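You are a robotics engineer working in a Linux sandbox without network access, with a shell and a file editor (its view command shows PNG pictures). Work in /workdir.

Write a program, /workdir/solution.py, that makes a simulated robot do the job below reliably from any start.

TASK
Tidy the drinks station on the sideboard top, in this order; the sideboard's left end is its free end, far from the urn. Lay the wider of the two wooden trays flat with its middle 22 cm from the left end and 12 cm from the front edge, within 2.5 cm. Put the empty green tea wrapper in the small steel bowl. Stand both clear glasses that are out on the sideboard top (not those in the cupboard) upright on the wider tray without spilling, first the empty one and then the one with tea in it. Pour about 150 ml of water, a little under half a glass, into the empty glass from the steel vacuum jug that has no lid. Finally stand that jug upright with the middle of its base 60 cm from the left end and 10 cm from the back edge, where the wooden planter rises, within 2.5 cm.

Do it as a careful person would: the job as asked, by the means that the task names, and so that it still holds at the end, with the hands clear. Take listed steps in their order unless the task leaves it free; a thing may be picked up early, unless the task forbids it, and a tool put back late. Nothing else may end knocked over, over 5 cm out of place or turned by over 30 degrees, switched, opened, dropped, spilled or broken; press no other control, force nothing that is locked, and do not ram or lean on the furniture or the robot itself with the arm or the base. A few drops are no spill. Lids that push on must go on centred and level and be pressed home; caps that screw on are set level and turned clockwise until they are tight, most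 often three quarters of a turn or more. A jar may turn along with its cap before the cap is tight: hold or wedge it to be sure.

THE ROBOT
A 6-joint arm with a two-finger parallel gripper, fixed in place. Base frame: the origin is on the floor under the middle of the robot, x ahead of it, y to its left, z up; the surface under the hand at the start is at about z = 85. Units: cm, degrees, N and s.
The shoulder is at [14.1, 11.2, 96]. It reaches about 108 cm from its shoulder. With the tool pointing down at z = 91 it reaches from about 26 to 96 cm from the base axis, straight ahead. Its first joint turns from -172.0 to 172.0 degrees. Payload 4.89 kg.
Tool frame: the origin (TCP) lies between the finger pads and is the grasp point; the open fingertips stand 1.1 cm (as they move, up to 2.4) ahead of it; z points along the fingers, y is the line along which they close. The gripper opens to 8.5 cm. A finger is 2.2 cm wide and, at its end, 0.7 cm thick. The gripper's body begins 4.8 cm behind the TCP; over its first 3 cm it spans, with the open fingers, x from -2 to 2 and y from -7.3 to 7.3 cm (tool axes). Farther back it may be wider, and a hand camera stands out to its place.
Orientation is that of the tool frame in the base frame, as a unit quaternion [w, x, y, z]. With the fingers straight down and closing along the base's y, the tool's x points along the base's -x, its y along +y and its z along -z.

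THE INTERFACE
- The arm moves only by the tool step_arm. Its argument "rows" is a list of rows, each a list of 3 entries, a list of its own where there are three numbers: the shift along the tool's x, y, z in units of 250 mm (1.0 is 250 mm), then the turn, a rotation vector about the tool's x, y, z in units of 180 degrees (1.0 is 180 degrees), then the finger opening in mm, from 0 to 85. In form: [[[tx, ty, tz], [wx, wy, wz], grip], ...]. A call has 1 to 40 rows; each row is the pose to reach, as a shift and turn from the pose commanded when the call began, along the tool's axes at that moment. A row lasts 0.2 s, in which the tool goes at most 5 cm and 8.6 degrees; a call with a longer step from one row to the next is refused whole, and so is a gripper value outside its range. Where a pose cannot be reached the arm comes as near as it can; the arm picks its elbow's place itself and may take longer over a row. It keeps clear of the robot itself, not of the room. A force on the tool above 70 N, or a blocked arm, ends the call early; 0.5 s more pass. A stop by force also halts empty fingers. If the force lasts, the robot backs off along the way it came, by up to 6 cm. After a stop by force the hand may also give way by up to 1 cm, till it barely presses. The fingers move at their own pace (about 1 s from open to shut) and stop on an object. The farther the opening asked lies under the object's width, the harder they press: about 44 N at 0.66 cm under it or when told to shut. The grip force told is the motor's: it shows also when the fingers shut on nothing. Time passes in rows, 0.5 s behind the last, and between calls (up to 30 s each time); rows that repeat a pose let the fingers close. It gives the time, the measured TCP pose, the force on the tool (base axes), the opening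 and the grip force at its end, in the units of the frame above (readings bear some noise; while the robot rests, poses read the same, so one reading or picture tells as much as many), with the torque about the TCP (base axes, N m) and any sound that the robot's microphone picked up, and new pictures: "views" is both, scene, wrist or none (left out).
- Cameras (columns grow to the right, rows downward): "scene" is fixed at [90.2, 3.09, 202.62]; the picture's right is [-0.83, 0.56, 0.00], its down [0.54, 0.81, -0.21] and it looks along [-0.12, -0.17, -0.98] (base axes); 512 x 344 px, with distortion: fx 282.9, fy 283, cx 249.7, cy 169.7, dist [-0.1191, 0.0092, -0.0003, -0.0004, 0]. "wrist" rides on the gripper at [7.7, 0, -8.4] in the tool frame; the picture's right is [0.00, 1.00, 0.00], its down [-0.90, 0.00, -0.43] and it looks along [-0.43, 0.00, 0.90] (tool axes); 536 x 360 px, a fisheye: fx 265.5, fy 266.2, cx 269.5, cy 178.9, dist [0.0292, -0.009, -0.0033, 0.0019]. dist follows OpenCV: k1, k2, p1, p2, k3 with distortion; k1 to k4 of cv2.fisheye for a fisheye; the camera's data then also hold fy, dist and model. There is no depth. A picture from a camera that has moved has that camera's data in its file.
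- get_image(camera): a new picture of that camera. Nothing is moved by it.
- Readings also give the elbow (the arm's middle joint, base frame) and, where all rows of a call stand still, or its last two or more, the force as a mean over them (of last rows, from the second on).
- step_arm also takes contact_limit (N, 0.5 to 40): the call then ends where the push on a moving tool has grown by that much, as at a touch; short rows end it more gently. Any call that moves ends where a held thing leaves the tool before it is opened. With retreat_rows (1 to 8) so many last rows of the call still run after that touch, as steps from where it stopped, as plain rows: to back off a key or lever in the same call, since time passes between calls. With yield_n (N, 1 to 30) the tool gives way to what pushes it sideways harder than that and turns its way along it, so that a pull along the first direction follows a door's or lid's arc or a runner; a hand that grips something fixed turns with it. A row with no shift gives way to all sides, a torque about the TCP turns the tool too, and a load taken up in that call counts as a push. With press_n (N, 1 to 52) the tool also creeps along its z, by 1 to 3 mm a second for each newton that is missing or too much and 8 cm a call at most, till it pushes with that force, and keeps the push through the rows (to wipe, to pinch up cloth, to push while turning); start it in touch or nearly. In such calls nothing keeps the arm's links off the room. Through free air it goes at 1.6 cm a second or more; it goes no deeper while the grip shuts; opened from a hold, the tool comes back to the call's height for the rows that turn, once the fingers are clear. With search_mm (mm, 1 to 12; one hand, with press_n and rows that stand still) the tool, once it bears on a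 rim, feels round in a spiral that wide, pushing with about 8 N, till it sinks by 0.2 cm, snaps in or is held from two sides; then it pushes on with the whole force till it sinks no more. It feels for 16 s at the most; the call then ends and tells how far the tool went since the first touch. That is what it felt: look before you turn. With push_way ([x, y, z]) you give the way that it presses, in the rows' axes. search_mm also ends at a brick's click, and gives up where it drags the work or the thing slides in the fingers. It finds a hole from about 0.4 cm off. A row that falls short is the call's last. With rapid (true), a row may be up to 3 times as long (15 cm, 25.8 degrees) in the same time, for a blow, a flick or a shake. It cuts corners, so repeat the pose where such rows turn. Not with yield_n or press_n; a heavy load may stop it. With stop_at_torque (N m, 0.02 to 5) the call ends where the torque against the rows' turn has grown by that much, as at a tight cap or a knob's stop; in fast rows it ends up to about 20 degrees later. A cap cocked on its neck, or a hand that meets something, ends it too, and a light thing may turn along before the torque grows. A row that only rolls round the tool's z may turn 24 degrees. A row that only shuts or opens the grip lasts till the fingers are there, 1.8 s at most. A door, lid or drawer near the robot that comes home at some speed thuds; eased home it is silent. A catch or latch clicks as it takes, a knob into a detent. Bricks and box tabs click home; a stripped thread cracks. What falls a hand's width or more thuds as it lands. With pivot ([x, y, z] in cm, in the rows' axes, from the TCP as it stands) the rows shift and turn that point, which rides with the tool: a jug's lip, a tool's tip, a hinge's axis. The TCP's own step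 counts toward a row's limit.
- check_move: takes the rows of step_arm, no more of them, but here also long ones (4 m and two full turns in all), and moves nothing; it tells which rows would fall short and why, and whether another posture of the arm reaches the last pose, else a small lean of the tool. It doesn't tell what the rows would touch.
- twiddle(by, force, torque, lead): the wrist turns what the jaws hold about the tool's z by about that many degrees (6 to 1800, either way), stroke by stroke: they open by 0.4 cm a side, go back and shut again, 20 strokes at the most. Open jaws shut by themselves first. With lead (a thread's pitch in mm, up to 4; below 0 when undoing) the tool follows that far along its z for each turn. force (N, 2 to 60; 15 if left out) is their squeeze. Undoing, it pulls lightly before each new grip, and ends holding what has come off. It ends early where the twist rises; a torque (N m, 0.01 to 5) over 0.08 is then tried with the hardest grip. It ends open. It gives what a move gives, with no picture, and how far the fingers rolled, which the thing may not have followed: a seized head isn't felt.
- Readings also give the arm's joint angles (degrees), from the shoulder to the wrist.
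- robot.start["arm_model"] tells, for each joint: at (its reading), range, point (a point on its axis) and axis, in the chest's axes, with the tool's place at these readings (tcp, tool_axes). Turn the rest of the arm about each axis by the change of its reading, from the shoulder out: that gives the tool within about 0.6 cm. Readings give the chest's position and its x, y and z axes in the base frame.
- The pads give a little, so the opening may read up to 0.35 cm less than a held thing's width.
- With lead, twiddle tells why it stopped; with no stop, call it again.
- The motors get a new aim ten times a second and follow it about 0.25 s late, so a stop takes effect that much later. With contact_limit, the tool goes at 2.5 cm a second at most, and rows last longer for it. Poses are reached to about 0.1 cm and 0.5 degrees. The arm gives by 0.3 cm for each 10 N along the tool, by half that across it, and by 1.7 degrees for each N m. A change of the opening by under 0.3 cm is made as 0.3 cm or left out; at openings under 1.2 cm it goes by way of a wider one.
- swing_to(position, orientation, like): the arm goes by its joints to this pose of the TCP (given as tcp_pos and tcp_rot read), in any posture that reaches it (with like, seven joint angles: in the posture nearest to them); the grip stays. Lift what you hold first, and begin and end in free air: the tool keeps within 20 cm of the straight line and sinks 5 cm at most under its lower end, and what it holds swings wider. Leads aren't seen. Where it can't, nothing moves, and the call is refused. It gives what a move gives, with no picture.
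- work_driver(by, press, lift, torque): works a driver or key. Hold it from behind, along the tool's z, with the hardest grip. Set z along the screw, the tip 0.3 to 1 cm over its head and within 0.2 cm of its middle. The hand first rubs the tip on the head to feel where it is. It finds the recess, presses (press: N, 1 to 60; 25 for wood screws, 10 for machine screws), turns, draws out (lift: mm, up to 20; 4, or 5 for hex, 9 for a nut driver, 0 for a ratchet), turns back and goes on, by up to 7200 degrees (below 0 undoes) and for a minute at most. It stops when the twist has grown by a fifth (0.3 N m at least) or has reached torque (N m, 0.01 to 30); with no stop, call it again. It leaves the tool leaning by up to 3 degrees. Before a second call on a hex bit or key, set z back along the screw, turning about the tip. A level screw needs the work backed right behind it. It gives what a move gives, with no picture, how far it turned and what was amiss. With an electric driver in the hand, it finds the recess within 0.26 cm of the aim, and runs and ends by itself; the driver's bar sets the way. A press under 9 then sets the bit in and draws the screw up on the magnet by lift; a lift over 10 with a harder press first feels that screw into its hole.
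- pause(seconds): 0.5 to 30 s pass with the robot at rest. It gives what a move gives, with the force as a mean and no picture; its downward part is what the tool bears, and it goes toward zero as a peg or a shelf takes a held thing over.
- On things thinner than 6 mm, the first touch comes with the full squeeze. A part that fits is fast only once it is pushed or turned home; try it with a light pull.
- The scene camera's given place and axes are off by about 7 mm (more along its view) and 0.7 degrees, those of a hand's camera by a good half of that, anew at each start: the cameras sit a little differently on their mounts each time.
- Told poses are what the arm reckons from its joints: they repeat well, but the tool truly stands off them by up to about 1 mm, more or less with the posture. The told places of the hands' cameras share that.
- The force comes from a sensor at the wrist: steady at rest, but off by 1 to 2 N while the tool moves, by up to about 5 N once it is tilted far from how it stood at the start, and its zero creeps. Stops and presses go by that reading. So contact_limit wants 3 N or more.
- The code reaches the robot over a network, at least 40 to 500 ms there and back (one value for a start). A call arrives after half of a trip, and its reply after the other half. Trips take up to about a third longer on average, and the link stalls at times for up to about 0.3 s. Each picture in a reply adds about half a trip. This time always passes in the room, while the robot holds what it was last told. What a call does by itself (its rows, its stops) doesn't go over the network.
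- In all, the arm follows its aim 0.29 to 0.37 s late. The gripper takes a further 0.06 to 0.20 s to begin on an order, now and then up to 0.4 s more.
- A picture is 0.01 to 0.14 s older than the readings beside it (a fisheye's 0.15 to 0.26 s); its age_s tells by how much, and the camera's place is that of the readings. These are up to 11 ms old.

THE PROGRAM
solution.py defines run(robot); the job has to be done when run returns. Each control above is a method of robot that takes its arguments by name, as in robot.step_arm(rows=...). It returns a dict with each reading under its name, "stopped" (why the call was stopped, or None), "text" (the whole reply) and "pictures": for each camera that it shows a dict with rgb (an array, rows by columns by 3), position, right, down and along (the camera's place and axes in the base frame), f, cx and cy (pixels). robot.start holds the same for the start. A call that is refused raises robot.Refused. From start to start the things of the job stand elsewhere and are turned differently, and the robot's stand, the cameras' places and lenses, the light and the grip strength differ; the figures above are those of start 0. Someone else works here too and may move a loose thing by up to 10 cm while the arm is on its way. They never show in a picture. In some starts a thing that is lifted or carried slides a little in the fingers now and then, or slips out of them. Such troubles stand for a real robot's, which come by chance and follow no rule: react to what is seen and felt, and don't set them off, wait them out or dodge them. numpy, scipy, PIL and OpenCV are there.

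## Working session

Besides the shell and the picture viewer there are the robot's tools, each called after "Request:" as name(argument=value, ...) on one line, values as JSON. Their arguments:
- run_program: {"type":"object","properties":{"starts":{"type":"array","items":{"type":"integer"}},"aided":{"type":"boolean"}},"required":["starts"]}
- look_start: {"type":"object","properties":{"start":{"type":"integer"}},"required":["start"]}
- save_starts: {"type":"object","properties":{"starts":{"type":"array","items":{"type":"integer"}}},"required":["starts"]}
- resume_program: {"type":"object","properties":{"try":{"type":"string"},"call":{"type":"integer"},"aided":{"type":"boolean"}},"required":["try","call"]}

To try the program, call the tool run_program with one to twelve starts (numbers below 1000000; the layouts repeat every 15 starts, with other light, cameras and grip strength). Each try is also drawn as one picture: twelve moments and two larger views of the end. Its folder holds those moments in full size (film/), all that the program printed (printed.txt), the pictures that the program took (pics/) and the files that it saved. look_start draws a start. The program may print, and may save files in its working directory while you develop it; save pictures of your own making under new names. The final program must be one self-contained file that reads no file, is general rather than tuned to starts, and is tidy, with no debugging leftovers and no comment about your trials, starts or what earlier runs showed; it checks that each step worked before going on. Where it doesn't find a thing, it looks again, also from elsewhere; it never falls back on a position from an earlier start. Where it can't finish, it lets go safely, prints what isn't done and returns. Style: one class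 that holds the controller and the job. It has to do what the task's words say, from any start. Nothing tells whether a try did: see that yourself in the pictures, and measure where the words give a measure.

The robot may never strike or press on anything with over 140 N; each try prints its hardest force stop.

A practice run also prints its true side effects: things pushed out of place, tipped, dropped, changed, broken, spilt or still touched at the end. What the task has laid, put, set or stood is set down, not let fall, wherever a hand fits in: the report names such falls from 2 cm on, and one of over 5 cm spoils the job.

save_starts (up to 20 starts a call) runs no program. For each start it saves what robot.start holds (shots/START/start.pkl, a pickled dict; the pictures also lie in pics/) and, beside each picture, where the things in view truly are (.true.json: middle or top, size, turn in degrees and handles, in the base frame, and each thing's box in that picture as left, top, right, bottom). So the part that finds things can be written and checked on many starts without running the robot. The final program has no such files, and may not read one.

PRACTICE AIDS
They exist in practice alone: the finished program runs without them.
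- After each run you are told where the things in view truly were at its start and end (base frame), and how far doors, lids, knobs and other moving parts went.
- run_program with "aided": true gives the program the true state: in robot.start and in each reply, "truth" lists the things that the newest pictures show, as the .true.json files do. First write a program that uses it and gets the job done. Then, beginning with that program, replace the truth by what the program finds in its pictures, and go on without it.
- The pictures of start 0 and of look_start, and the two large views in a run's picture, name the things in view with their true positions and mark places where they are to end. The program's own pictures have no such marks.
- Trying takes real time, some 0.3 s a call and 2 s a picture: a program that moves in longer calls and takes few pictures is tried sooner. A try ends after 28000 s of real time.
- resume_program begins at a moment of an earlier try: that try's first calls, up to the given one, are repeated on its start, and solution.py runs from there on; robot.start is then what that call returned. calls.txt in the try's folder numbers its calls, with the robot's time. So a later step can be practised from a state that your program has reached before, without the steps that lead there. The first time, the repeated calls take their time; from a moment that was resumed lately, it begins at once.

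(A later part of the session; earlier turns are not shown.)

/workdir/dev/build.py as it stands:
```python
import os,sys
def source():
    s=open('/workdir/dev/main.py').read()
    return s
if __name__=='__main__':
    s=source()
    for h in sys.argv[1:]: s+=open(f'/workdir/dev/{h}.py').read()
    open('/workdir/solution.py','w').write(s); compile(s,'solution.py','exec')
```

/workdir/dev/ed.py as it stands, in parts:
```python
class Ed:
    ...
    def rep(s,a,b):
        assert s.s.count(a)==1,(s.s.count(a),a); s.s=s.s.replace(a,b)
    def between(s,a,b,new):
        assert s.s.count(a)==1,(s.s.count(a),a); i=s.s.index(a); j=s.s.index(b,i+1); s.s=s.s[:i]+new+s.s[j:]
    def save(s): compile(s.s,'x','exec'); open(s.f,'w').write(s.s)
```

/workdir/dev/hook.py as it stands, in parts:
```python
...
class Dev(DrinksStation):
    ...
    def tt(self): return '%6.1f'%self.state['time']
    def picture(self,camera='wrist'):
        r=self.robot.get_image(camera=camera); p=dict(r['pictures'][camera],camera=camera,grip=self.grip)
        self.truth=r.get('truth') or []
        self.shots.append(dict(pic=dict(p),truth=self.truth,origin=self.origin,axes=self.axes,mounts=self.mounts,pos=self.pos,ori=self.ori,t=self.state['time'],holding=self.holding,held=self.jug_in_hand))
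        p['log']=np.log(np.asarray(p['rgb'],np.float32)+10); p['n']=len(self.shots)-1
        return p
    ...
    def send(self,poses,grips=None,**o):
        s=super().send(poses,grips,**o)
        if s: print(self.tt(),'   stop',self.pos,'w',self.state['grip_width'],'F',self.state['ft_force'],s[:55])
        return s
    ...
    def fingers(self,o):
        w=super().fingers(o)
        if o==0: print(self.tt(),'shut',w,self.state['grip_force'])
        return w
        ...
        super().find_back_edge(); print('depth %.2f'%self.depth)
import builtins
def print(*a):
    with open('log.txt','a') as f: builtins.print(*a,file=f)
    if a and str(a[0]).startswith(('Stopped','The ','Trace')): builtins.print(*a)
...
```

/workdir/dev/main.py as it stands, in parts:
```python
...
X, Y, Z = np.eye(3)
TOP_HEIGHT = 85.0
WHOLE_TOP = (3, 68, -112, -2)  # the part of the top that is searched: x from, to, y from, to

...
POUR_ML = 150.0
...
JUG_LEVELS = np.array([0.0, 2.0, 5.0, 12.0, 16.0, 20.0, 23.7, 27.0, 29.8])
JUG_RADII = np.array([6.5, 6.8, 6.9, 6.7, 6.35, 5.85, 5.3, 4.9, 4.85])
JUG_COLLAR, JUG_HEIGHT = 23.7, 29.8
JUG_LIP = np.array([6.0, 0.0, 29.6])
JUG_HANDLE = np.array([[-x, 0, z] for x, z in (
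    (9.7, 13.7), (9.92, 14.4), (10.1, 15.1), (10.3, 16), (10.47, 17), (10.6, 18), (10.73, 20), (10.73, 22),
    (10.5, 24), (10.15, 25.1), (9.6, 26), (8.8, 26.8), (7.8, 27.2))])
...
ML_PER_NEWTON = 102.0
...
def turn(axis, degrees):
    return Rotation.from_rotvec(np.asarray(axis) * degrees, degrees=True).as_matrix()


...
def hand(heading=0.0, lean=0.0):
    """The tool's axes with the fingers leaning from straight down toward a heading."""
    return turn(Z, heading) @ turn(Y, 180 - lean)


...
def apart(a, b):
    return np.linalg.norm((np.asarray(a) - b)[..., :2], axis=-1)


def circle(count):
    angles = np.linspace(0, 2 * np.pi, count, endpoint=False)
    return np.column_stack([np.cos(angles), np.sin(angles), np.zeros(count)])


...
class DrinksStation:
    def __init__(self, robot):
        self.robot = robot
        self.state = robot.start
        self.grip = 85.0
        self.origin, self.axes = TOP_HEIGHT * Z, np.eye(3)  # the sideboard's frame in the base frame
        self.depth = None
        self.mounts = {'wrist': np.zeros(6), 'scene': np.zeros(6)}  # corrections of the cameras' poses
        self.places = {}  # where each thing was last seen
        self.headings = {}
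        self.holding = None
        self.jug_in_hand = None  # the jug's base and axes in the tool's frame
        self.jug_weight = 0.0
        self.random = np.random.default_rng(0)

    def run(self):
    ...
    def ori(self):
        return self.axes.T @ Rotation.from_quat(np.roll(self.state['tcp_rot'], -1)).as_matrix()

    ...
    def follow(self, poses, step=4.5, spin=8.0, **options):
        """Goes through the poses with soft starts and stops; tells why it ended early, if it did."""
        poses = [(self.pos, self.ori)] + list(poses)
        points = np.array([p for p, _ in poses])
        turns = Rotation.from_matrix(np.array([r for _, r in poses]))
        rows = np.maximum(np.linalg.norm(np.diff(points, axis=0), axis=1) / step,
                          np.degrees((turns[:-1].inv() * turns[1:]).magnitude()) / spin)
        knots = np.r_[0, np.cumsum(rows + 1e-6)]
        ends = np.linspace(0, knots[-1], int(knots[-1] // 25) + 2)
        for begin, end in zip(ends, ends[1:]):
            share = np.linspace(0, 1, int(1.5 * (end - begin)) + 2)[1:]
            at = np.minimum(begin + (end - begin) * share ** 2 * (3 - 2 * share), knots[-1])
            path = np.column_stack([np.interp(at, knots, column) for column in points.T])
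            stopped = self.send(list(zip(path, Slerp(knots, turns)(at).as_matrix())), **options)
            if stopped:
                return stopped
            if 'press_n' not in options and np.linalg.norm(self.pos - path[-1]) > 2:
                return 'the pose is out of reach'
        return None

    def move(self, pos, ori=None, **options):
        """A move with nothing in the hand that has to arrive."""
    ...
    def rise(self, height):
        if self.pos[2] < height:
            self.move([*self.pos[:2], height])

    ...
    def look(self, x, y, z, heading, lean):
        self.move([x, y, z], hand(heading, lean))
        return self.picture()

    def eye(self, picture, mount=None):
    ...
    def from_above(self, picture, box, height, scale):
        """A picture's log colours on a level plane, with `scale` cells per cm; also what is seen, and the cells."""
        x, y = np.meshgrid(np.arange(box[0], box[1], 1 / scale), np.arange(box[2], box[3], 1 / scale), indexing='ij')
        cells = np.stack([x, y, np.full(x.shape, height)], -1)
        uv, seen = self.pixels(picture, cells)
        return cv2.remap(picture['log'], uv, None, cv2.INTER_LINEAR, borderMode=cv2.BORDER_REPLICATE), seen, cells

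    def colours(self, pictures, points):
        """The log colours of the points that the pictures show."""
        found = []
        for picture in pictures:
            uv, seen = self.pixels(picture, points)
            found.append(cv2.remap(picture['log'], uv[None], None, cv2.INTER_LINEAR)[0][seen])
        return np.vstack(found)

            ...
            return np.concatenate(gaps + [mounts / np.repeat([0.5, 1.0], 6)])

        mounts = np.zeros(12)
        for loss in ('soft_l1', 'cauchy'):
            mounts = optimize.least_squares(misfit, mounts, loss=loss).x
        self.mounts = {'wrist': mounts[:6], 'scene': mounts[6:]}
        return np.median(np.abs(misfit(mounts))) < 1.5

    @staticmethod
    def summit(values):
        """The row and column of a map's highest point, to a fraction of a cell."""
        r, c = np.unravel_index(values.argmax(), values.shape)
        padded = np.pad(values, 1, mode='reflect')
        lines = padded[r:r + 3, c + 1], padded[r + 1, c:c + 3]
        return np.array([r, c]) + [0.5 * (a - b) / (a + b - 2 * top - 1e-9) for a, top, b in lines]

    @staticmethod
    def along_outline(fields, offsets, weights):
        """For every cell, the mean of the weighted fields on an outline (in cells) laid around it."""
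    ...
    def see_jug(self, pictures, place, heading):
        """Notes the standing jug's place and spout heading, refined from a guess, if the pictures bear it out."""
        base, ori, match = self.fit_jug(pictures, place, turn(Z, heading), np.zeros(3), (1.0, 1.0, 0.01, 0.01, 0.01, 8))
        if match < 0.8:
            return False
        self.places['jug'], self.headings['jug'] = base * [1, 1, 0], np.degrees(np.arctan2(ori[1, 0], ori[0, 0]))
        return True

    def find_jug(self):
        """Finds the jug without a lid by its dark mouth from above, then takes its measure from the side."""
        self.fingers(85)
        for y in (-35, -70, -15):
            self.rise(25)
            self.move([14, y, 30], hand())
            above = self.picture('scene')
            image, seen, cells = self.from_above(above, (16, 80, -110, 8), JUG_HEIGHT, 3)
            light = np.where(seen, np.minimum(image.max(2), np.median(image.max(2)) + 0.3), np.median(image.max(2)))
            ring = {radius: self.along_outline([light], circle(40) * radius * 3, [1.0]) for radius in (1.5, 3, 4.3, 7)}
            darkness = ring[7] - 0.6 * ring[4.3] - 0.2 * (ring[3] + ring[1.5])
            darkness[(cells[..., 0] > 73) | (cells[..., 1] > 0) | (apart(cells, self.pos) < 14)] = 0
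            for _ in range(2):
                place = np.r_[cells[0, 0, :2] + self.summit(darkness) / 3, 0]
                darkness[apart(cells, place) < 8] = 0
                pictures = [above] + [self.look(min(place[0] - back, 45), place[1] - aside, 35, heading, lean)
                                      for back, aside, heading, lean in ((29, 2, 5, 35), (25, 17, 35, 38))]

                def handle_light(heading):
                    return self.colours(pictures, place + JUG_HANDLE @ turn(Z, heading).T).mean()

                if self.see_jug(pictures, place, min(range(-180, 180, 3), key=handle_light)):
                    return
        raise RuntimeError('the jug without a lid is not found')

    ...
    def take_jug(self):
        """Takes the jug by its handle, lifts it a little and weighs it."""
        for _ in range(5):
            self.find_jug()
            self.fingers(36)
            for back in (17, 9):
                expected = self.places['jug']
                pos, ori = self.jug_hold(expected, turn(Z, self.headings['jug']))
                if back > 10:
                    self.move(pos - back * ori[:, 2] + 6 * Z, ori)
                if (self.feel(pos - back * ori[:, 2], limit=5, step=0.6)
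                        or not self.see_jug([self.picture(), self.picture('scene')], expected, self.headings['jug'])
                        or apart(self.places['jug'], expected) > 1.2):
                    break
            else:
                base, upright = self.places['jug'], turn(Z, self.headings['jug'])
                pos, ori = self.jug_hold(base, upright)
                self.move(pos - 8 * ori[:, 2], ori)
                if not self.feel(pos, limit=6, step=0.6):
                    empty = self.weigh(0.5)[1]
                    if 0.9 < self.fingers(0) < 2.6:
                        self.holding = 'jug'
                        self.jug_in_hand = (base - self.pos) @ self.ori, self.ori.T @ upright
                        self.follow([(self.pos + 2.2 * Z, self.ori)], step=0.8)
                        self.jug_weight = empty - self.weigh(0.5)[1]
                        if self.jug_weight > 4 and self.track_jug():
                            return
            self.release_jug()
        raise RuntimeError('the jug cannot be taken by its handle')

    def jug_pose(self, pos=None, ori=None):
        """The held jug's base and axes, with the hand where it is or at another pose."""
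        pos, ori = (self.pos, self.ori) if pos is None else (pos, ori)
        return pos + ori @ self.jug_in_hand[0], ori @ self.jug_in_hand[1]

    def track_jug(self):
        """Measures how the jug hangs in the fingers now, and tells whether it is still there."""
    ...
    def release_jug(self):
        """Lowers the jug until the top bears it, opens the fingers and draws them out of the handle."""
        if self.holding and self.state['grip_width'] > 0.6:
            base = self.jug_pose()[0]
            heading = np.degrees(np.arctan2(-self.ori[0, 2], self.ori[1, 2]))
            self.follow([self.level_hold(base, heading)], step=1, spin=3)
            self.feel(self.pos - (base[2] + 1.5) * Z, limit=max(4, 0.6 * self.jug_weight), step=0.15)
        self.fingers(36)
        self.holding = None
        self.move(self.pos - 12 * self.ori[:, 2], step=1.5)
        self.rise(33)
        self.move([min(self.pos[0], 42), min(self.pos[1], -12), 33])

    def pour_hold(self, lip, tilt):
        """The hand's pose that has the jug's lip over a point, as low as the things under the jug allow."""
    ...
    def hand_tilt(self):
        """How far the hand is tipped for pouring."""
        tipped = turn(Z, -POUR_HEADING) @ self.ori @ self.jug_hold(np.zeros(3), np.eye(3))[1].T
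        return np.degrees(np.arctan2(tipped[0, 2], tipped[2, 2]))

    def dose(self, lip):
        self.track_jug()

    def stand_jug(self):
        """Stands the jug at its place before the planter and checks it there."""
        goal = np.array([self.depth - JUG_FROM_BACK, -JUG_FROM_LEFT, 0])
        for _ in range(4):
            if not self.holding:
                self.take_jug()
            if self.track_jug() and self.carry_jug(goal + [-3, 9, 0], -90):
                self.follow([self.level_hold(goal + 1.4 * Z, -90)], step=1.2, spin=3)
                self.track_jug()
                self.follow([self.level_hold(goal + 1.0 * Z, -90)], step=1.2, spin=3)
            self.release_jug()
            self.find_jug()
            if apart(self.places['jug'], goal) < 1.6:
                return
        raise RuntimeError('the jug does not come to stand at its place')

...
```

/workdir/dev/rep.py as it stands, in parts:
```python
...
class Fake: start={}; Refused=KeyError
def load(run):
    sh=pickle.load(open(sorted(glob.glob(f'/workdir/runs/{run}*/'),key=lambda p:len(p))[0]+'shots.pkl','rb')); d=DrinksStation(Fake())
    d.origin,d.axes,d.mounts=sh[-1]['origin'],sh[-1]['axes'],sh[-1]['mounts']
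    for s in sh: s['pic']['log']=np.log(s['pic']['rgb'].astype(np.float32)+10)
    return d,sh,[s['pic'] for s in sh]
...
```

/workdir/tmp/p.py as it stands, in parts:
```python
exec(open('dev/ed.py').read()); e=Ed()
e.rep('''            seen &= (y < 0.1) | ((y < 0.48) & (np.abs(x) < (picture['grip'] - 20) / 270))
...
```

View /workdir/tmp/m.png

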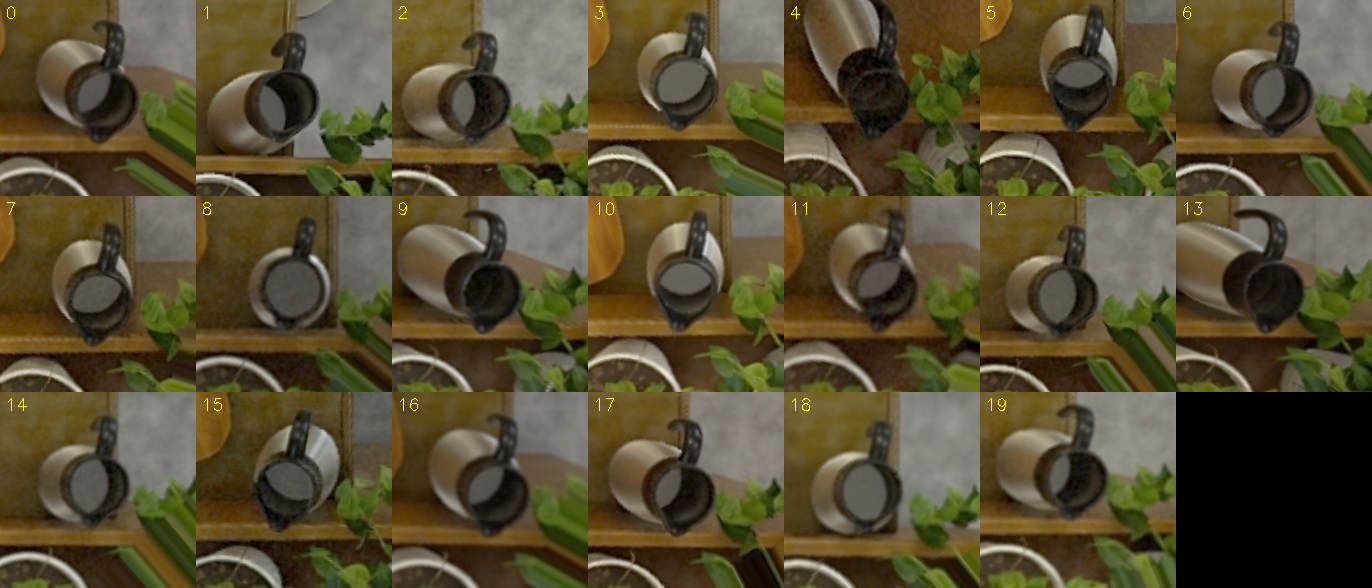

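```bash
cd /workdir && cat > /tmp/a.py <<'E'
exec(open('dev/rep.py').read().split("if __name__=='__main__':\n    d,")[0])
cases=pickle.load(open('tmp/jugcases.pkl','rb'))
R=[]
for n,o,p,ax,h in cases:
    d=DrinksStation(Fake()); d.origin=o
    image,seen,cells=d.from_above(p,(10,86,-116,14),JUG_HEIGHT,3)
    light=image.max(2)-np.median(image.max(2)[seen])
    chroma=np.ptp(ndimage.gaussian_filter(image,(1,1,0)),axis=2)
    grey=np.clip((0.45-chroma)/0.2,0,1)*np.clip((0.35-light)/0.2,0,1)*seen
    dark=np.clip(-light/0.5,0,1)*seen
    slope = np.array([ndimage.gaussian_filter(light, 1.2, order) for order in ((1, 0), (0, 1))])
    slope=slope/np.sqrt((slope**2).sum(0)+0.05**2)*seen
    ring=lambda f,r: d.along_outline([f],circle(48)*r*3,[1.0])
    F=dict(grey=(ring(grey,1.2)+ring(grey,2.5)+ring(grey,3.5))/3,dark=ring(dark,4.3),edge=d.along_outline(slope,circle(48)*4.9*3,circle(48).T[:2]))
    ok=(cells[...,0]<73)&(cells[...,1]<0)&(cells[...,0]>16)&(cells[...,1]>-110)&(apart(cells,np.array([45.8,-12.2,0])-o)>16)
    near=apart(cells,ax)<3.5; far=(apart(cells,ax)>8)&ok
    out=[]
    for nm,S in (('g*d*e',F['grey']*F['dark']*np.maximum(F['edge'],0)),('g*e',F['grey']*F['edge']),('g+d+e',F['grey']+F['dark']+2*F['edge'])):
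        oo=np.where(far,S,0); out.append('%s %.2f/%.2f %s'%(nm,S[near].max(),oo.max(),cells.reshape(-1,3)[oo.argmax()][:2].round()))
    S=F['grey']*F['dark']*np.maximum(F['edge'],0); i=np.where(near,S,0).argmax()
    print(n,' | '.join(out),[round(float(F[k].flat[i]),2) for k in F])
E
python /tmp/a.py
```

```text
0 g*d*e 0.69/0.31 [  33. -109.] | g*e 0.69/0.47 [  22. -101.] | g+d+e 3.47/2.58 [  33. -109.] [0.85, 1.0, 0.81]
1 g*d*e 0.88/0.27 [  24. -110.] | g*e 0.88/0.39 [ 21. -98.] | g+d+e 3.80/2.45 [  24. -110.] [0.95, 1.0, 0.93]
2 g*d*e 0.73/0.24 [  26. -103.] | g*e 0.73/0.40 [  26. -103.] | g+d+e 3.58/2.40 [  26. -103.] [0.84, 1.0, 0.87]
3 g*d*e 0.62/0.27 [ 64. -85.] | g*e 0.63/0.48 [ 64. -85.] | g+d+e 3.34/2.56 [ 64. -85.] [0.81, 1.0, 0.76]
4 g*d*e 0.39/0.21 [ 64. -84.] | g*e 0.41/0.40 [ 22. -34.] | g+d+e 2.86/2.30 [ 64. -84.] [0.64, 0.99, 0.62]
5 g*d*e 0.62/0.33 [ 63. -84.] | g*e 0.62/0.48 [ 63. -84.] | g+d+e 3.31/2.68 [ 63. -84.] [0.86, 1.0, 0.72]
6 g*d*e 0.76/0.27 [  24. -100.] | g*e 0.76/0.46 [ 65. -84.] | g+d+e 3.59/2.51 [ 65. -84.] [0.91, 1.0, 0.84]
7 g*d*e 0.66/0.30 [ 67. -85.] | g*e 0.67/0.47 [ 68. -86.] | g+d+e 3.42/2.59 [ 67. -85.] [0.84, 0.99, 0.79]
8 g*d*e 0.83/0.28 [  32. -110.] | g*e 0.84/0.43 [ 64. -84.] | g+d+e 3.66/2.49 [  32. -110.] [1.0, 0.99, 0.84]
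9 g*d*e 0.73/0.27 [  20. -104.] | g*e 0.73/0.44 [  20. -104.] | g+d+e 3.51/2.50 [  20. -104.] [0.92, 0.99, 0.8]
10 g*d*e 0.58/0.29 [ 65. -83.] | g*e 0.62/0.50 [ 65. -83.] | g+d+e 3.23/2.60 [ 65. -83.] [0.86, 0.93, 0.72]
11 g*d*e 0.68/0.28 [ 64. -85.] | g*e 0.70/0.47 [ 65. -85.] | g+d+e 3.47/2.58 [ 64. -85.] [0.85, 0.98, 0.82]
12 g*d*e 0.70/0.24 [ 19. -15.] | g*e 0.71/0.45 [ 19. -15.] | g+d+e 3.54/2.43 [ 19. -15.] [0.82, 1.0, 0.86]
13 g*d*e 0.60/0.17 [  20. -107.] | g*e 0.60/0.36 [  20. -107.] | g+d+e 3.28/2.13 [  20. -107.] [0.82, 1.0, 0.73]
14 g*d*e 0.81/0.32 [  34. -108.] | g*e 0.81/0.50 [ 25. -98.] | g+d+e 3.65/2.61 [  34. -107.] [0.95, 0.99, 0.85]
15 g*d*e 0.74/0.32 [ 65. -85.] | g*e 0.78/0.53 [ 65. -85.] | g+d+e 3.51/2.68 [ 65. -85.] [1.0, 0.94, 0.79]
16 g*d*e 0.80/0.30 [  30. -109.] | g*e 0.80/0.47 [ 64. -85.] | g+d+e 3.64/2.57 [  30. -109.] [0.95, 1.0, 0.85]
17 g*d*e 0.70/0.24 [  23. -101.] | g*e 0.70/0.38 [  23. -101.] | g+d+e 3.52/2.39 [  23. -101.] [0.84, 0.99, 0.84]
18 g*d*e 0.76/0.24 [  22. -106.] | g*e 0.76/0.39 [  22. -106.] | g+d+e 3.55/2.39 [  22. -106.] [0.94, 0.99, 0.81]
19 g*d*e 0.70/0.26 [  22. -103.] | g*e 0.70/0.43 [  22. -103.] | g+d+e 3.53/2.47 [  22. -103.] [0.82, 1.0, 0.85]
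```

```bash
cd /workdir && tail -32 runs/016_start11/log.txt | cut -c1-170; python - <<'E'
import pickle,numpy as np
np.set_printoptions(precision=1,suppress=True,linewidth=160)
sh=pickle.load(open('runs/016_start11/shots.pkl','rb'))
for i,s in enumerate(sh):
    if s['holding']=='jug': print(i,s['t'],s['pic']['camera'],s['pos'])
print([t for t in sh[-1]['truth'] if 'glass' in t['name'] or 'jug' in t['name']])
E
```

```text
 112.1 see bowl 21 1 [ 30.72 -75.52] 0 err 0.09
 130.7 see bowl 23 5 [ 30.67 -75.44] 0 err 0.03
 130.7 see empty glass 23 5 [ 53.23 -78.61] 0 err 0.19
 130.7 see tea glass 23 5 [ 41.23 -59.24] 0 err 0.13
 143.4 shut 0.63 37.1
 158.8    stop [ 13.65 -19.48   8.41] w 0.59 F [0.4, 0.1, -3.5] stopped in row 14: the force on the tool changed by as 
 169.9 see wide tray 29 3 [ 12.76 -22.07] -92 err 0.11
 169.9 see empty glass 29 3 [ 13.92 -15.15] 0 err 0.03
 185.5 see bowl 32 5 [ 30.68 -75.41] 0 err 0.06
 185.5 see tea glass 32 5 [ 41.25 -59.22] 0 err 0.13
 197.6 shut 0.53 35.5
 206.8    stop [ 12.82 -33.16   8.43] w 0.53 F [0.1, 0.0, -3.7] stopped in row 14: the force on the tool changed by as 
 217.8 see wide tray 38 3 [ 12.85 -21.93] -92 err 0.14
 217.8 see tea glass 38 3 [ 12.81 -28.55] 0 err 0.09
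depth 74.88
 229.5 see wide tray 42 3 [ 12.71 -22.05] -91 err 0.07
 229.5 see empty glass 42 3 [ 13.9  -15.11] 0 err 0.06
 241.2 jug [45, 46, 47] [67.78 -8.98 -0.  ] hd -14 tilt 0.0 m 1.15 errC [ 0.31 -0.12 -0.  ] errH [ 0.32 -0.08 -0.  ] true tilt 0
 249.4 jug [48, 49] [67.62 -9.07 -0.  ] hd -15 tilt 0.0 m 1.25 errC [ 0.16 -0.15 -0.  ] errH [ 0.22  0.08 -0.  ] true tilt 0
 253.8 jug [50, 51] [67.65 -8.95 -0.  ] hd -14 tilt 0.0 m 1.21 errC [ 0.18 -0.08 -0.  ] errH [ 0.2   0.01 -0.  ] true tilt 0
 262.2 shut 1.5 36.5
 265.2 jug [52, 53] [66.57 -7.24  1.28] hd -13 tilt 5.1 m 1.18 errC [ 0.44  0.56 -0.02] errH [ 0.29  0.05 -0.16] true tilt 5
 265.2 WEIGHT 11.38 1.65
 272.0 jug [54, 55] [31.77 -9.71  0.93] hd -93 tilt 6.2 m 1.25 errC [ 0.67 -0.41 -0.31] errH [ 0.27 -0.36 -0.18] true tilt 5
 277.7 jug [56, 57] [15.4  17.16 -2.03] hd -94 tilt 47.8 m 1.31 errC [-0.   -0.   -0.27] errH [-0.03 -0.52 -0.18] true tilt 45
 284.4 jug [58, 59] [33.38 -9.45  1.17] hd -89 tilt 4.0 m 1.30 errC [ 0.48 -0.39 -0.24] errH [-0.01 -0.42 -0.09] true tilt 3
 292.6 jug [60, 61] [ 60.08 -49.5    1.55] hd -89 tilt 4.9 m 1.33 errC [ 0.39 -0.31  0.37] errH [-0.13 -0.3   0.4 ] true tilt 5
 297.2 jug [62, 63] [ 64.5  -59.98   1.66] hd -89 tilt 0.6 m 1.37 errC [ 0.19 -0.19  0.66] errH [-0.24 -0.17  0.65] true tilt 0
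 302.2    stop [ 65.8  -49.37  18.98] w 1.75 F [-0.8, 3.1, -9.6] stopped in row 6: the force on the tool changed by as m
 322.3 jug [64, 65, 66] [ 64.41 -59.84  -0.  ] hd -105 tilt 0.0 m 1.18 errC [ 0.04 -0.14 -0.  ] errH [ 0.2  -0.19 -0.  ] true tilt 0
The drinks station is tidy.
end  324.2
52 265.2 wrist [57.2 -6.7 20.3]
53 265.2 scene [57.2 -6.7 20.3]
54 272.0 wrist [33.3 -0.4 20. ]
55 272.0 scene [33.3 -0.4 20. ]
56 277.7 wrist [14.5 10.8 18.2]
57 277.7 scene [14.5 10.8 18.2]
58 284.4 wrist [33.1  0.4 20.8]
59 284.4 scene [33.1  0.4 20.8]
60 292.6 wrist [ 59.7 -40.3  20.9]
61 292.6 scene [ 59.7 -40.3  20.9]
62 297.2 wrist [ 63.9 -49.4  20. ]
63 297.2 scene [ 63.9 -49.4  20. ]
[{'name': 'glass', 'centre': [45.6, 15.9, 90.1], 'size': [9.4, 9.2, 8.6], 'yaw': -69.0, 'tilt': 0, 'foot_top_z': [85.8, 94.4]}, {'name': 'glass', 'centre': [44.4, 2.5, 90.1], 'size': [9.4, 9.2, 8.6], 'yaw': -101.0, 'tilt': 0, 'foot_top_z': [85.8, 94.4]}, {'name': 'open vacuum jug', 'centre': [96.6, -26.5, 99.9], 'size': [18.2, 13.3, 29.8], 'yaw': 77.0, 'tilt': 0, 'foot_top_z': [85.0, 114.8], 'handles': [[98.5, -18.5, 106.0]]}, {'name': 'tea jug lid', 'centre': [99.2, -44.3, 115.0], 'handles': [[94.1, -40.4, 116.2]], 'moves': 'turns', 'axis': [-0.6, -0.8, 0.0], 'pivot': [95.1, -41.2, 115.3], 'now': -0.0, 'shut_open': [0.0, 78.0]}, {'name': 'water jug lid', 'centre': [99.2, -60.2, 115.0], 'handles': [[94.8, -55.6, 116.2]], 'moves': 'turns', 'axis': [-0.72, -0.69, 0.0], 'pivot': [95.7, -56.5, 115.3], 'now': -0.0, 'shut_open': [0.0, 78.0]}, {'name': 'vacuum tea jug', 'centre': [97.4, -42.9, 100.3], 'size': [18.2, 13.3, 30.6], 'yaw': 143.0, 'tilt': 0, 'foot_top_z': [85.0, 115.6], 'handles': [[90.8, -38.0, 106.0]]}, {'name': 'vacuum water jug', 'centre': [97.6, -58.6, 100.3], 'size': [18.2, 13.3, 30.6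], 'yaw': 134.0, 'tilt': 0, 'foot_top_z': [85.0, 115.6], 'handles': [[91.9, -52.6, 106.0]]}]
```

```bash
cd /workdir && python dev/rep.py 016_start11 54,55,56,57,62,63 2 1.1
```

```text
(no output)
```

View /workdir/tmp/m.png

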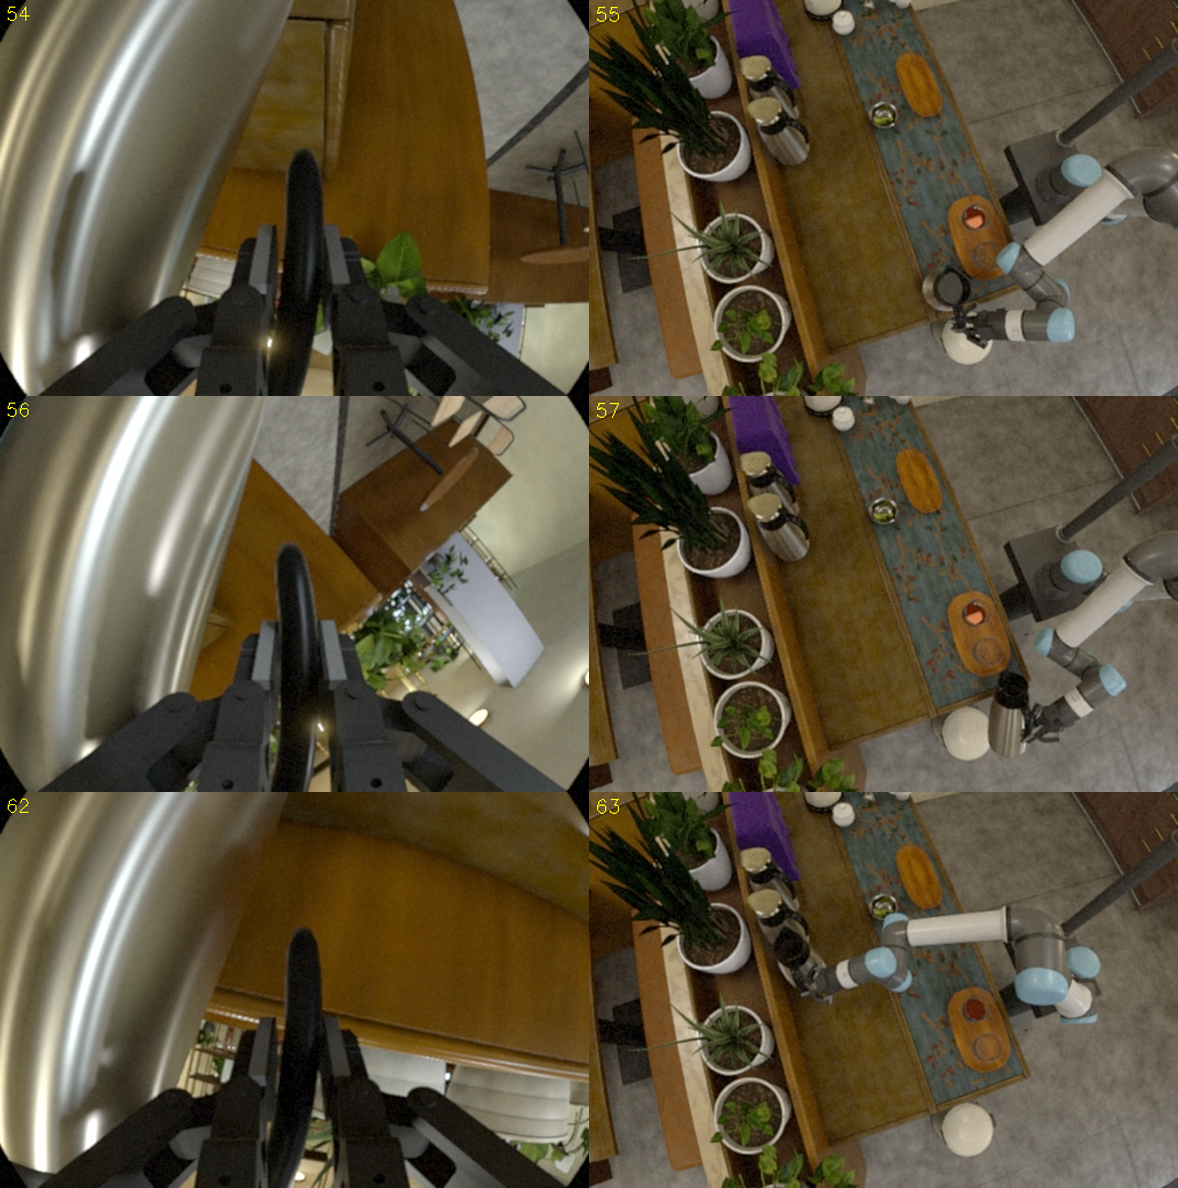

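```bash
cd /workdir && cat > /tmp/a.py <<'E'
exec(open('dev/rep.py').read().split("if __name__=='__main__':\n    d,")[0])
g=np.arange(-7,7,0.1)+0.05; z=np.arange(1,29.8,0.1)
for wall in (0.3,0.8):
    xx,zz=np.meshgrid(g,z); r=np.interp(zz,JUG_LEVELS,JUG_RADII)-wall
    wdt=2*np.sqrt(np.maximum(r*r-xx*xx,0))
    out=[]
    for th in range(50,100,4):
        t=np.radians(th); h=zz*np.cos(t)-xx*np.sin(t); lip=29.8*np.cos(t)-(4.85-wall)*np.sin(t)
        out.append('%d:%.0f'%(th,(wdt*(h<lip)).sum()*0.01))
    print(wall,'cap %.0f'%(wdt.sum()*.01),' '.join(out))
E
python /tmp/a.py; ls runs | head -40 | tr '\n' ' '
```

```text
0.3 cap 3123 50:2721 54:2638 58:2529 62:2384 66:2182 70:1894 74:1540 78:1174 82:819 86:492 90:205 94:26 98:0
0.8 cap 2618 50:2338 54:2281 58:2204 62:2100 66:1953 70:1737 74:1437 78:1105 82:776 86:468 90:196 94:25 98:0
002_start1 003_start1 004_start1 005_start1 006_start1 007_start1 008_start1 009_start1 010_start1 011_start0 011_start2 011_start3 011_start4 011_start5 011_start6 012_start2 013_start11 013_start2 013_start28 014_start11 015_start1 015_start11 015_start3 015_start4 016_start11 016_start5 
```

```bash
cd /workdir && cat dev/ed.py dev/build.py && cat > /tmp/e.py <<'E'
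exec(open('dev/ed.py').read()); e=Ed()
e.rep("""        self.move([x, y, z], hand(heading, lean))
        return self.picture()
""","""        \"\"\"A picture from a pose of the hand, or from as near to it as the arm reaches.\"\"\"
        stopped = self.follow([(np.array([x, y, z], float), hand(heading, lean))])
        if stopped and stopped != OUT_OF_REACH:
            raise RuntimeError(f'the hand did not get through ({stopped})')
        return self.picture()
""")
e.rep("return 'the pose is out of reach'","return OUT_OF_REACH")
e.rep("TOP_HEIGHT = 85.0\n","OUT_OF_REACH = 'the pose is out of reach'\nTOP_HEIGHT = 85.0\n")
e.between("    def find_jug(self):","    @staticmethod\n    def jug_hold",'''    def see_mouths(self, picture):
        """How much each place at the height of a jug's rim looks like an open mouth: grey, in a dark round rim."""
        image, seen, cells = self.from_above(picture, (10, 82, -116, 10), JUG_HEIGHT, 3)
        light = image.max(2) - np.median(image.max(2)[seen])
        colour = np.ptp(ndimage.gaussian_filter(image, (1, 1, 0)), axis=2)
        grey = np.clip((0.45 - colour) / 0.2, 0, 1) * np.clip((0.35 - light) / 0.2, 0, 1)
        slope = np.array([ndimage.gaussian_filter(light, 1.2, order) for order in ((1, 0), (0, 1))])
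        slope /= np.sqrt((slope ** 2).sum(0) + 0.05 ** 2)
        ring = 3 * circle(48)
        score = (self.along_outline([grey * seen], np.vstack([1.2 * ring, 2.5 * ring, 3.5 * ring]), [1.0])
                 * self.along_outline([np.clip(-2 * light, 0, 1) * seen], 4.3 * ring, [1.0])
                 * self.along_outline(slope * seen, 4.9 * ring, circle(48).T[:2]))
        score[(cells[..., 0] > 73) | (cells[..., 1] > 0) | (apart(cells, self.pos) < 14)] = 0
        return score, cells

    def find_jug(self):
        """Finds the jug without a lid by its mouth from above, then takes its measure from the side."""
        self.fingers(85)
        for y in (-35, -70, -15):
            self.rise(25)
            self.move([14, y, 30], hand())
            above = self.picture('scene')
            score, cells = self.see_mouths(above)
            if score.max() < 0.25:
                continue
            place = np.r_[cells[0, 0, :2] + self.summit(score) / 3, 0]
            pictures = [above] + [self.look(min(place[0] - back, 45), place[1] - aside, 35, heading, lean)
                                  for back, aside, heading, lean in ((29, 2, 5, 35), (25, 17, 35, 38))]

            def handle_light(heading):
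                return self.colours(pictures, place + JUG_HANDLE @ turn(Z, heading).T).mean()

            guess = min(range(-180, 180, 3), key=handle_light)
            if self.see_jug(pictures, place, guess) and apart(self.places['jug'], place) < 2.5:
                return
        raise RuntimeError('the jug without a lid is not found')

''')
e.rep("""                    empty = self.weigh(0.5)[1]
""","""                    self.unloaded = self.weigh(0.5)[1]
""")
e.rep("self.jug_weight = empty - self.weigh(0.5)[1]","self.jug_weight = self.unloaded - self.weigh(0.5)[1]")
e.rep("        self.jug_weight = 0.0\n","        self.jug_weight = 0.0\n        self.unloaded = 0.0  # the upward force that is read with nothing in the hand\n")
e.rep("""limit=max(4, 0.6 * self.jug_weight), step=0.15)
""","""limit=4, step=0.15)
            for _ in range(8):
                if self.weigh(0.5)[1] > self.unloaded - 3:
                    break
                self.send([(self.pos - 0.2 * Z, self.ori)])
""")
e.between("    def dose(self, lip):","    def stand_jug(self):",'''    def tip_jug(self, lip, tilt):
        stopped = self.follow([self.pour_hold(lip, tilt)], step=2.4, spin=4)
        if stopped:
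            raise RuntimeError(f'the jug did not get through ({stopped})')

    def dose(self, lip):
        """Tips the jug step by step and counts the weight that it loses, until the glass has its share.

        The sensor's zero jumps with every move, so only the losses within a rest are counted,
        and the flow during a move is taken from the rates before and after it."""
        tilt = 45.0
        for tilt in (58, 68):
            self.track_jug()
            self.tip_jug(lip, tilt)
        poured, rate, until = 0.0, 0.0, self.state['time']
        while tilt < 120:
            readings = [self.weigh(0.5), self.weigh(1.0)]
            tracked = False
            while True:
                times, forces = np.array(readings).T
                loss = ML_PER_NEWTON * (forces - forces[0])
                first, now = (np.polyfit(times[part], loss[part], 1)[0] for part in (np.s_[:3], np.s_[-3:]))
                total = poured + (times[0] - until) * (rate + first) / 2 + loss[-1]
                self.note(tilt, total, now)
                if total + 1.5 * now > POUR_ML - 5:
                    self.tip_jug(lip, tilt - 12)
                    return
                if now < 5:
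                    if tracked:
                        break
                    if not self.track_jug():
                        raise RuntimeError('the jug has slipped out of the fingers')
                    tracked = True
                readings.append(self.weigh(1.0))
            poured, rate, until = (total, now, times[-1]) if total > 10 else (0.0, 0.0, times[-1])
            tilt += np.clip((POUR_ML - poured) / 70, 0.6, 1.5) if poured else 2.5
            self.tip_jug(lip, tilt)
        raise RuntimeError('the jug gives too little water')

''')
e.save()
h=open('dev/hook.py').read()
h=h.replace("import builtins","""    def note(self,tilt,total,now):
        b,o=self.jug_pose(); print(self.tt(),'POUR hand %.1f jug %.1f total %.1f rate %.1f'%(tilt,np.degrees(np.arccos(o[2,2])),total,now),'lip',b+o@JUG_LIP-self.places['empty glass']*[1,1,0])
    def weigh(self,s):
        r=super().weigh(s); st=self.state
        with open('weigh.txt','a') as f: builtins.print(r[0],s,r[1],self.hand_tilt(),*st['ft_torque'],*st['ft_force'],*self.ori[:,2],st['grip_width'],file=f)
        if 'ound' in st['text'] or 'hear' in st['text']: print('TEXT',st['text'])
        return r
    def let_go(self):
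        super().let_go()
        if 'empty glass' in self.places:
            x,y,_=self.places['empty glass']
            self.move([x+8,y+10,30],hand(0,0)); self.look(x+8,y+10,22,0,0); self.look(x+5,y+19,22,-90,25); self.look(x,y+15,13,-90,45); self.move([x,y+15,30]); self.move([x,y,30],hand())
import builtins""")
open('dev/hook.py','w').write(h)
E
python /tmp/e.py && python dev/build.py hook && python -c "import solution"
```

```text
class Ed:
    def __init__(s,f='/workdir/dev/main.py'): s.f=f; s.s=open(f).read()
    def rep(s,a,b):
        assert s.s.count(a)==1,(s.s.count(a),a); s.s=s.s.replace(a,b)
    def between(s,a,b,new):
        assert s.s.count(a)==1,(s.s.count(a),a); i=s.s.index(a); j=s.s.index(b,i+1); s.s=s.s[:i]+new+s.s[j:]
    def save(s): compile(s.s,'x','exec'); open(s.f,'w').write(s.s)
import os,sys
def source():
    s=open('/workdir/dev/main.py').read()
    return s
if __name__=='__main__':
    s=source()
    for h in sys.argv[1:]: s+=open(f'/workdir/dev/{h}.py').read()
    open('/workdir/solution.py','w').write(s); compile(s,'solution.py','exec')
```

```bash
cd /workdir && sed -i 's/self.note(tilt, total, now)$/self.note(tilt, total, now)  #DEV/' dev/main.py && cat > dev/build.py <<'E'
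import os,sys
def source(dev=False):
    s=open('/workdir/dev/main.py').read()
    return s if dev else ''.join(l for l in s.splitlines(True) if '#DEV' not in l)
if __name__=='__main__':
    s=source(len(sys.argv)>1)
    for h in sys.argv[1:]: s+=open(f'/workdir/dev/{h}.py').read()
    open('/workdir/solution.py','w').write(s); compile(s,'solution.py','exec')
E
python dev/build.py hook
```

```text
(no output)
```

Request:
run_program(starts=[5,7], aided=true)

```text
start 5: the program ran to its end; ended at 488 s after 310 calls; force stops 0; side effects: none; picture: runs/017_start5/film.png
truly, at the start (base frame, cm): wide wooden tray middle [88.5, 8.8, 85.9], turned -163.0 degrees; sideboard top top [73.9, -57.5, 85.0], turned -90.0 degrees; empty tea wrapper middle [48.7, -45.3, 86.1], its own corners [[45.6, -44.0, 86.1], [46.4, -49.1, 86.0], [53.3, -47.4, 86.0], [51.6, -40.9, 86.2]], 100% lying open; steel bowl middle [54.3, -5.5, 87.6], turned 85.0 degrees; glass middle [82.4, -45.0, 89.3], turned -127.0 degrees; glass middle [80.0, -19.0, 89.3], turned -90.0 degrees; open vacuum jug middle [102.0, 32.7, 99.9], turned 167.0 degrees; jug row's left end top [103.0, -19.5, 85.0], turned -90.0 degrees
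truly, at the end (base frame, cm): wide wooden tray middle [49.3, 19.1, 85.9], turned -92.0 degrees; sideboard top top [73.9, -57.5, 85.0], turned -90.0 degrees; empty tea wrapper middle [53.9, -5.5, 87.1], its own corners [[51.6, -4.9, 86.3], [50.6, -6.1, 85.9], [57.7, -6.6, 85.7], [57.6, -4.2, 85.7]], 33% lying open; steel bowl middle [54.3, -5.5, 87.6], turned 85.0 degrees; glass middle [50.4, 25.8, 90.1], turned -102.0 degrees; glass middle [50.2, 12.3, 90.1], turned -83.0 degrees; open vacuum jug middle [101.0, -16.6, 99.9], turned 84.0 degrees
truly, parts that move: far left sideboard drawer slides from 0 (shut) to 320 (open) mm: 0 at the start, 0 to 0 on the way, 0 at the end; middle left sideboard drawer slides from 0 (shut) to 320 (open) mm: 0 at the start, 0 to 0 on the way, 0 at the end; tea jug lid turns from 0 (shut) to 78 (open) degrees: -0 at the start, -0 to -0 on the way, -0 at the end; water jug lid turns from 0 (shut) to 78 (open) degrees: -0 at the start, -0 to -0 on the way, -0 at the end
Stopped: the jug without a lid is not found. Not done: standing the jug in its place

start 7: the program ran to its end; ended at 472 s after 291 calls; force stops 0; side effects: none; picture: runs/017_start7/film.png
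truly, at the start (base frame, cm): wide wooden tray middle [83.8, 2.4, 85.9], turned -163.0 degrees; sideboard top top [68.9, -62.5, 85.0], turned -90.0 degrees; empty tea wrapper middle [43.7, -50.3, 86.1], its own corners [[40.7, -49.0, 86.1], [41.4, -54.1, 86.0], [48.3, -52.4, 86.0], [46.6, -45.9, 86.2]], 100% lying open; steel bowl middle [48.1, -25.9, 87.6], turned -62.0 degrees; glass middle [77.4, -42.6, 89.3], turned 62.0 degrees; glass middle [75.0, -24.0, 89.3], turned -90.0 degrees; open vacuum jug middle [97.0, 27.7, 99.9], turned 167.0 degrees; jug row's left end top [98.0, -24.5, 85.0], turned -90.0 degrees; torn wrapper scrap middle [48.1, -25.8, 85.5], its own corners [[47.0, -26.4, 85.6], [48.8, -27.4, 85.4], [48.6, -26.0, 85.5], [48.2, -24.0, 85.5]], 100% lying open
truly, at the end (base frame, cm): wide wooden tray middle [44.1, 14.3, 85.9], turned -93.0 degrees; sideboard top top [68.9, -62.5, 85.0], turned -90.0 degrees; empty tea wrapper middle [48.1, -25.8, 86.7], its own corners [[46.8, -24.8, 86.6], [45.1, -26.6, 86.0], [49.6, -28.5, 85.7], [50.9, -24.1, 85.5]], 42% lying open; steel bowl middle [48.1, -25.9, 87.6], turned -62.0 degrees; glass middle [44.4, 21.3, 90.1], turned 100.0 degrees; glass middle [44.8, 7.6, 90.1], turned -75.0 degrees; open vacuum jug middle [96.5, -20.9, 99.9], turned 80.0 degrees
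truly, parts that move: tea jug lid turns from 0 (shut) to 78 (open) degrees: -0 at the start, -0 to -0 on the way, -0 at the end; water jug lid turns from 0 (shut) to 78 (open) degrees: -0 at the start, -0 to -0 on the way, -0 at the end; far left sideboard drawer slides from 0 (shut) to 320 (open) mm: 0 at the start, 0 to 0 on the way, 0 at the end
The drinks station is tidy.
```

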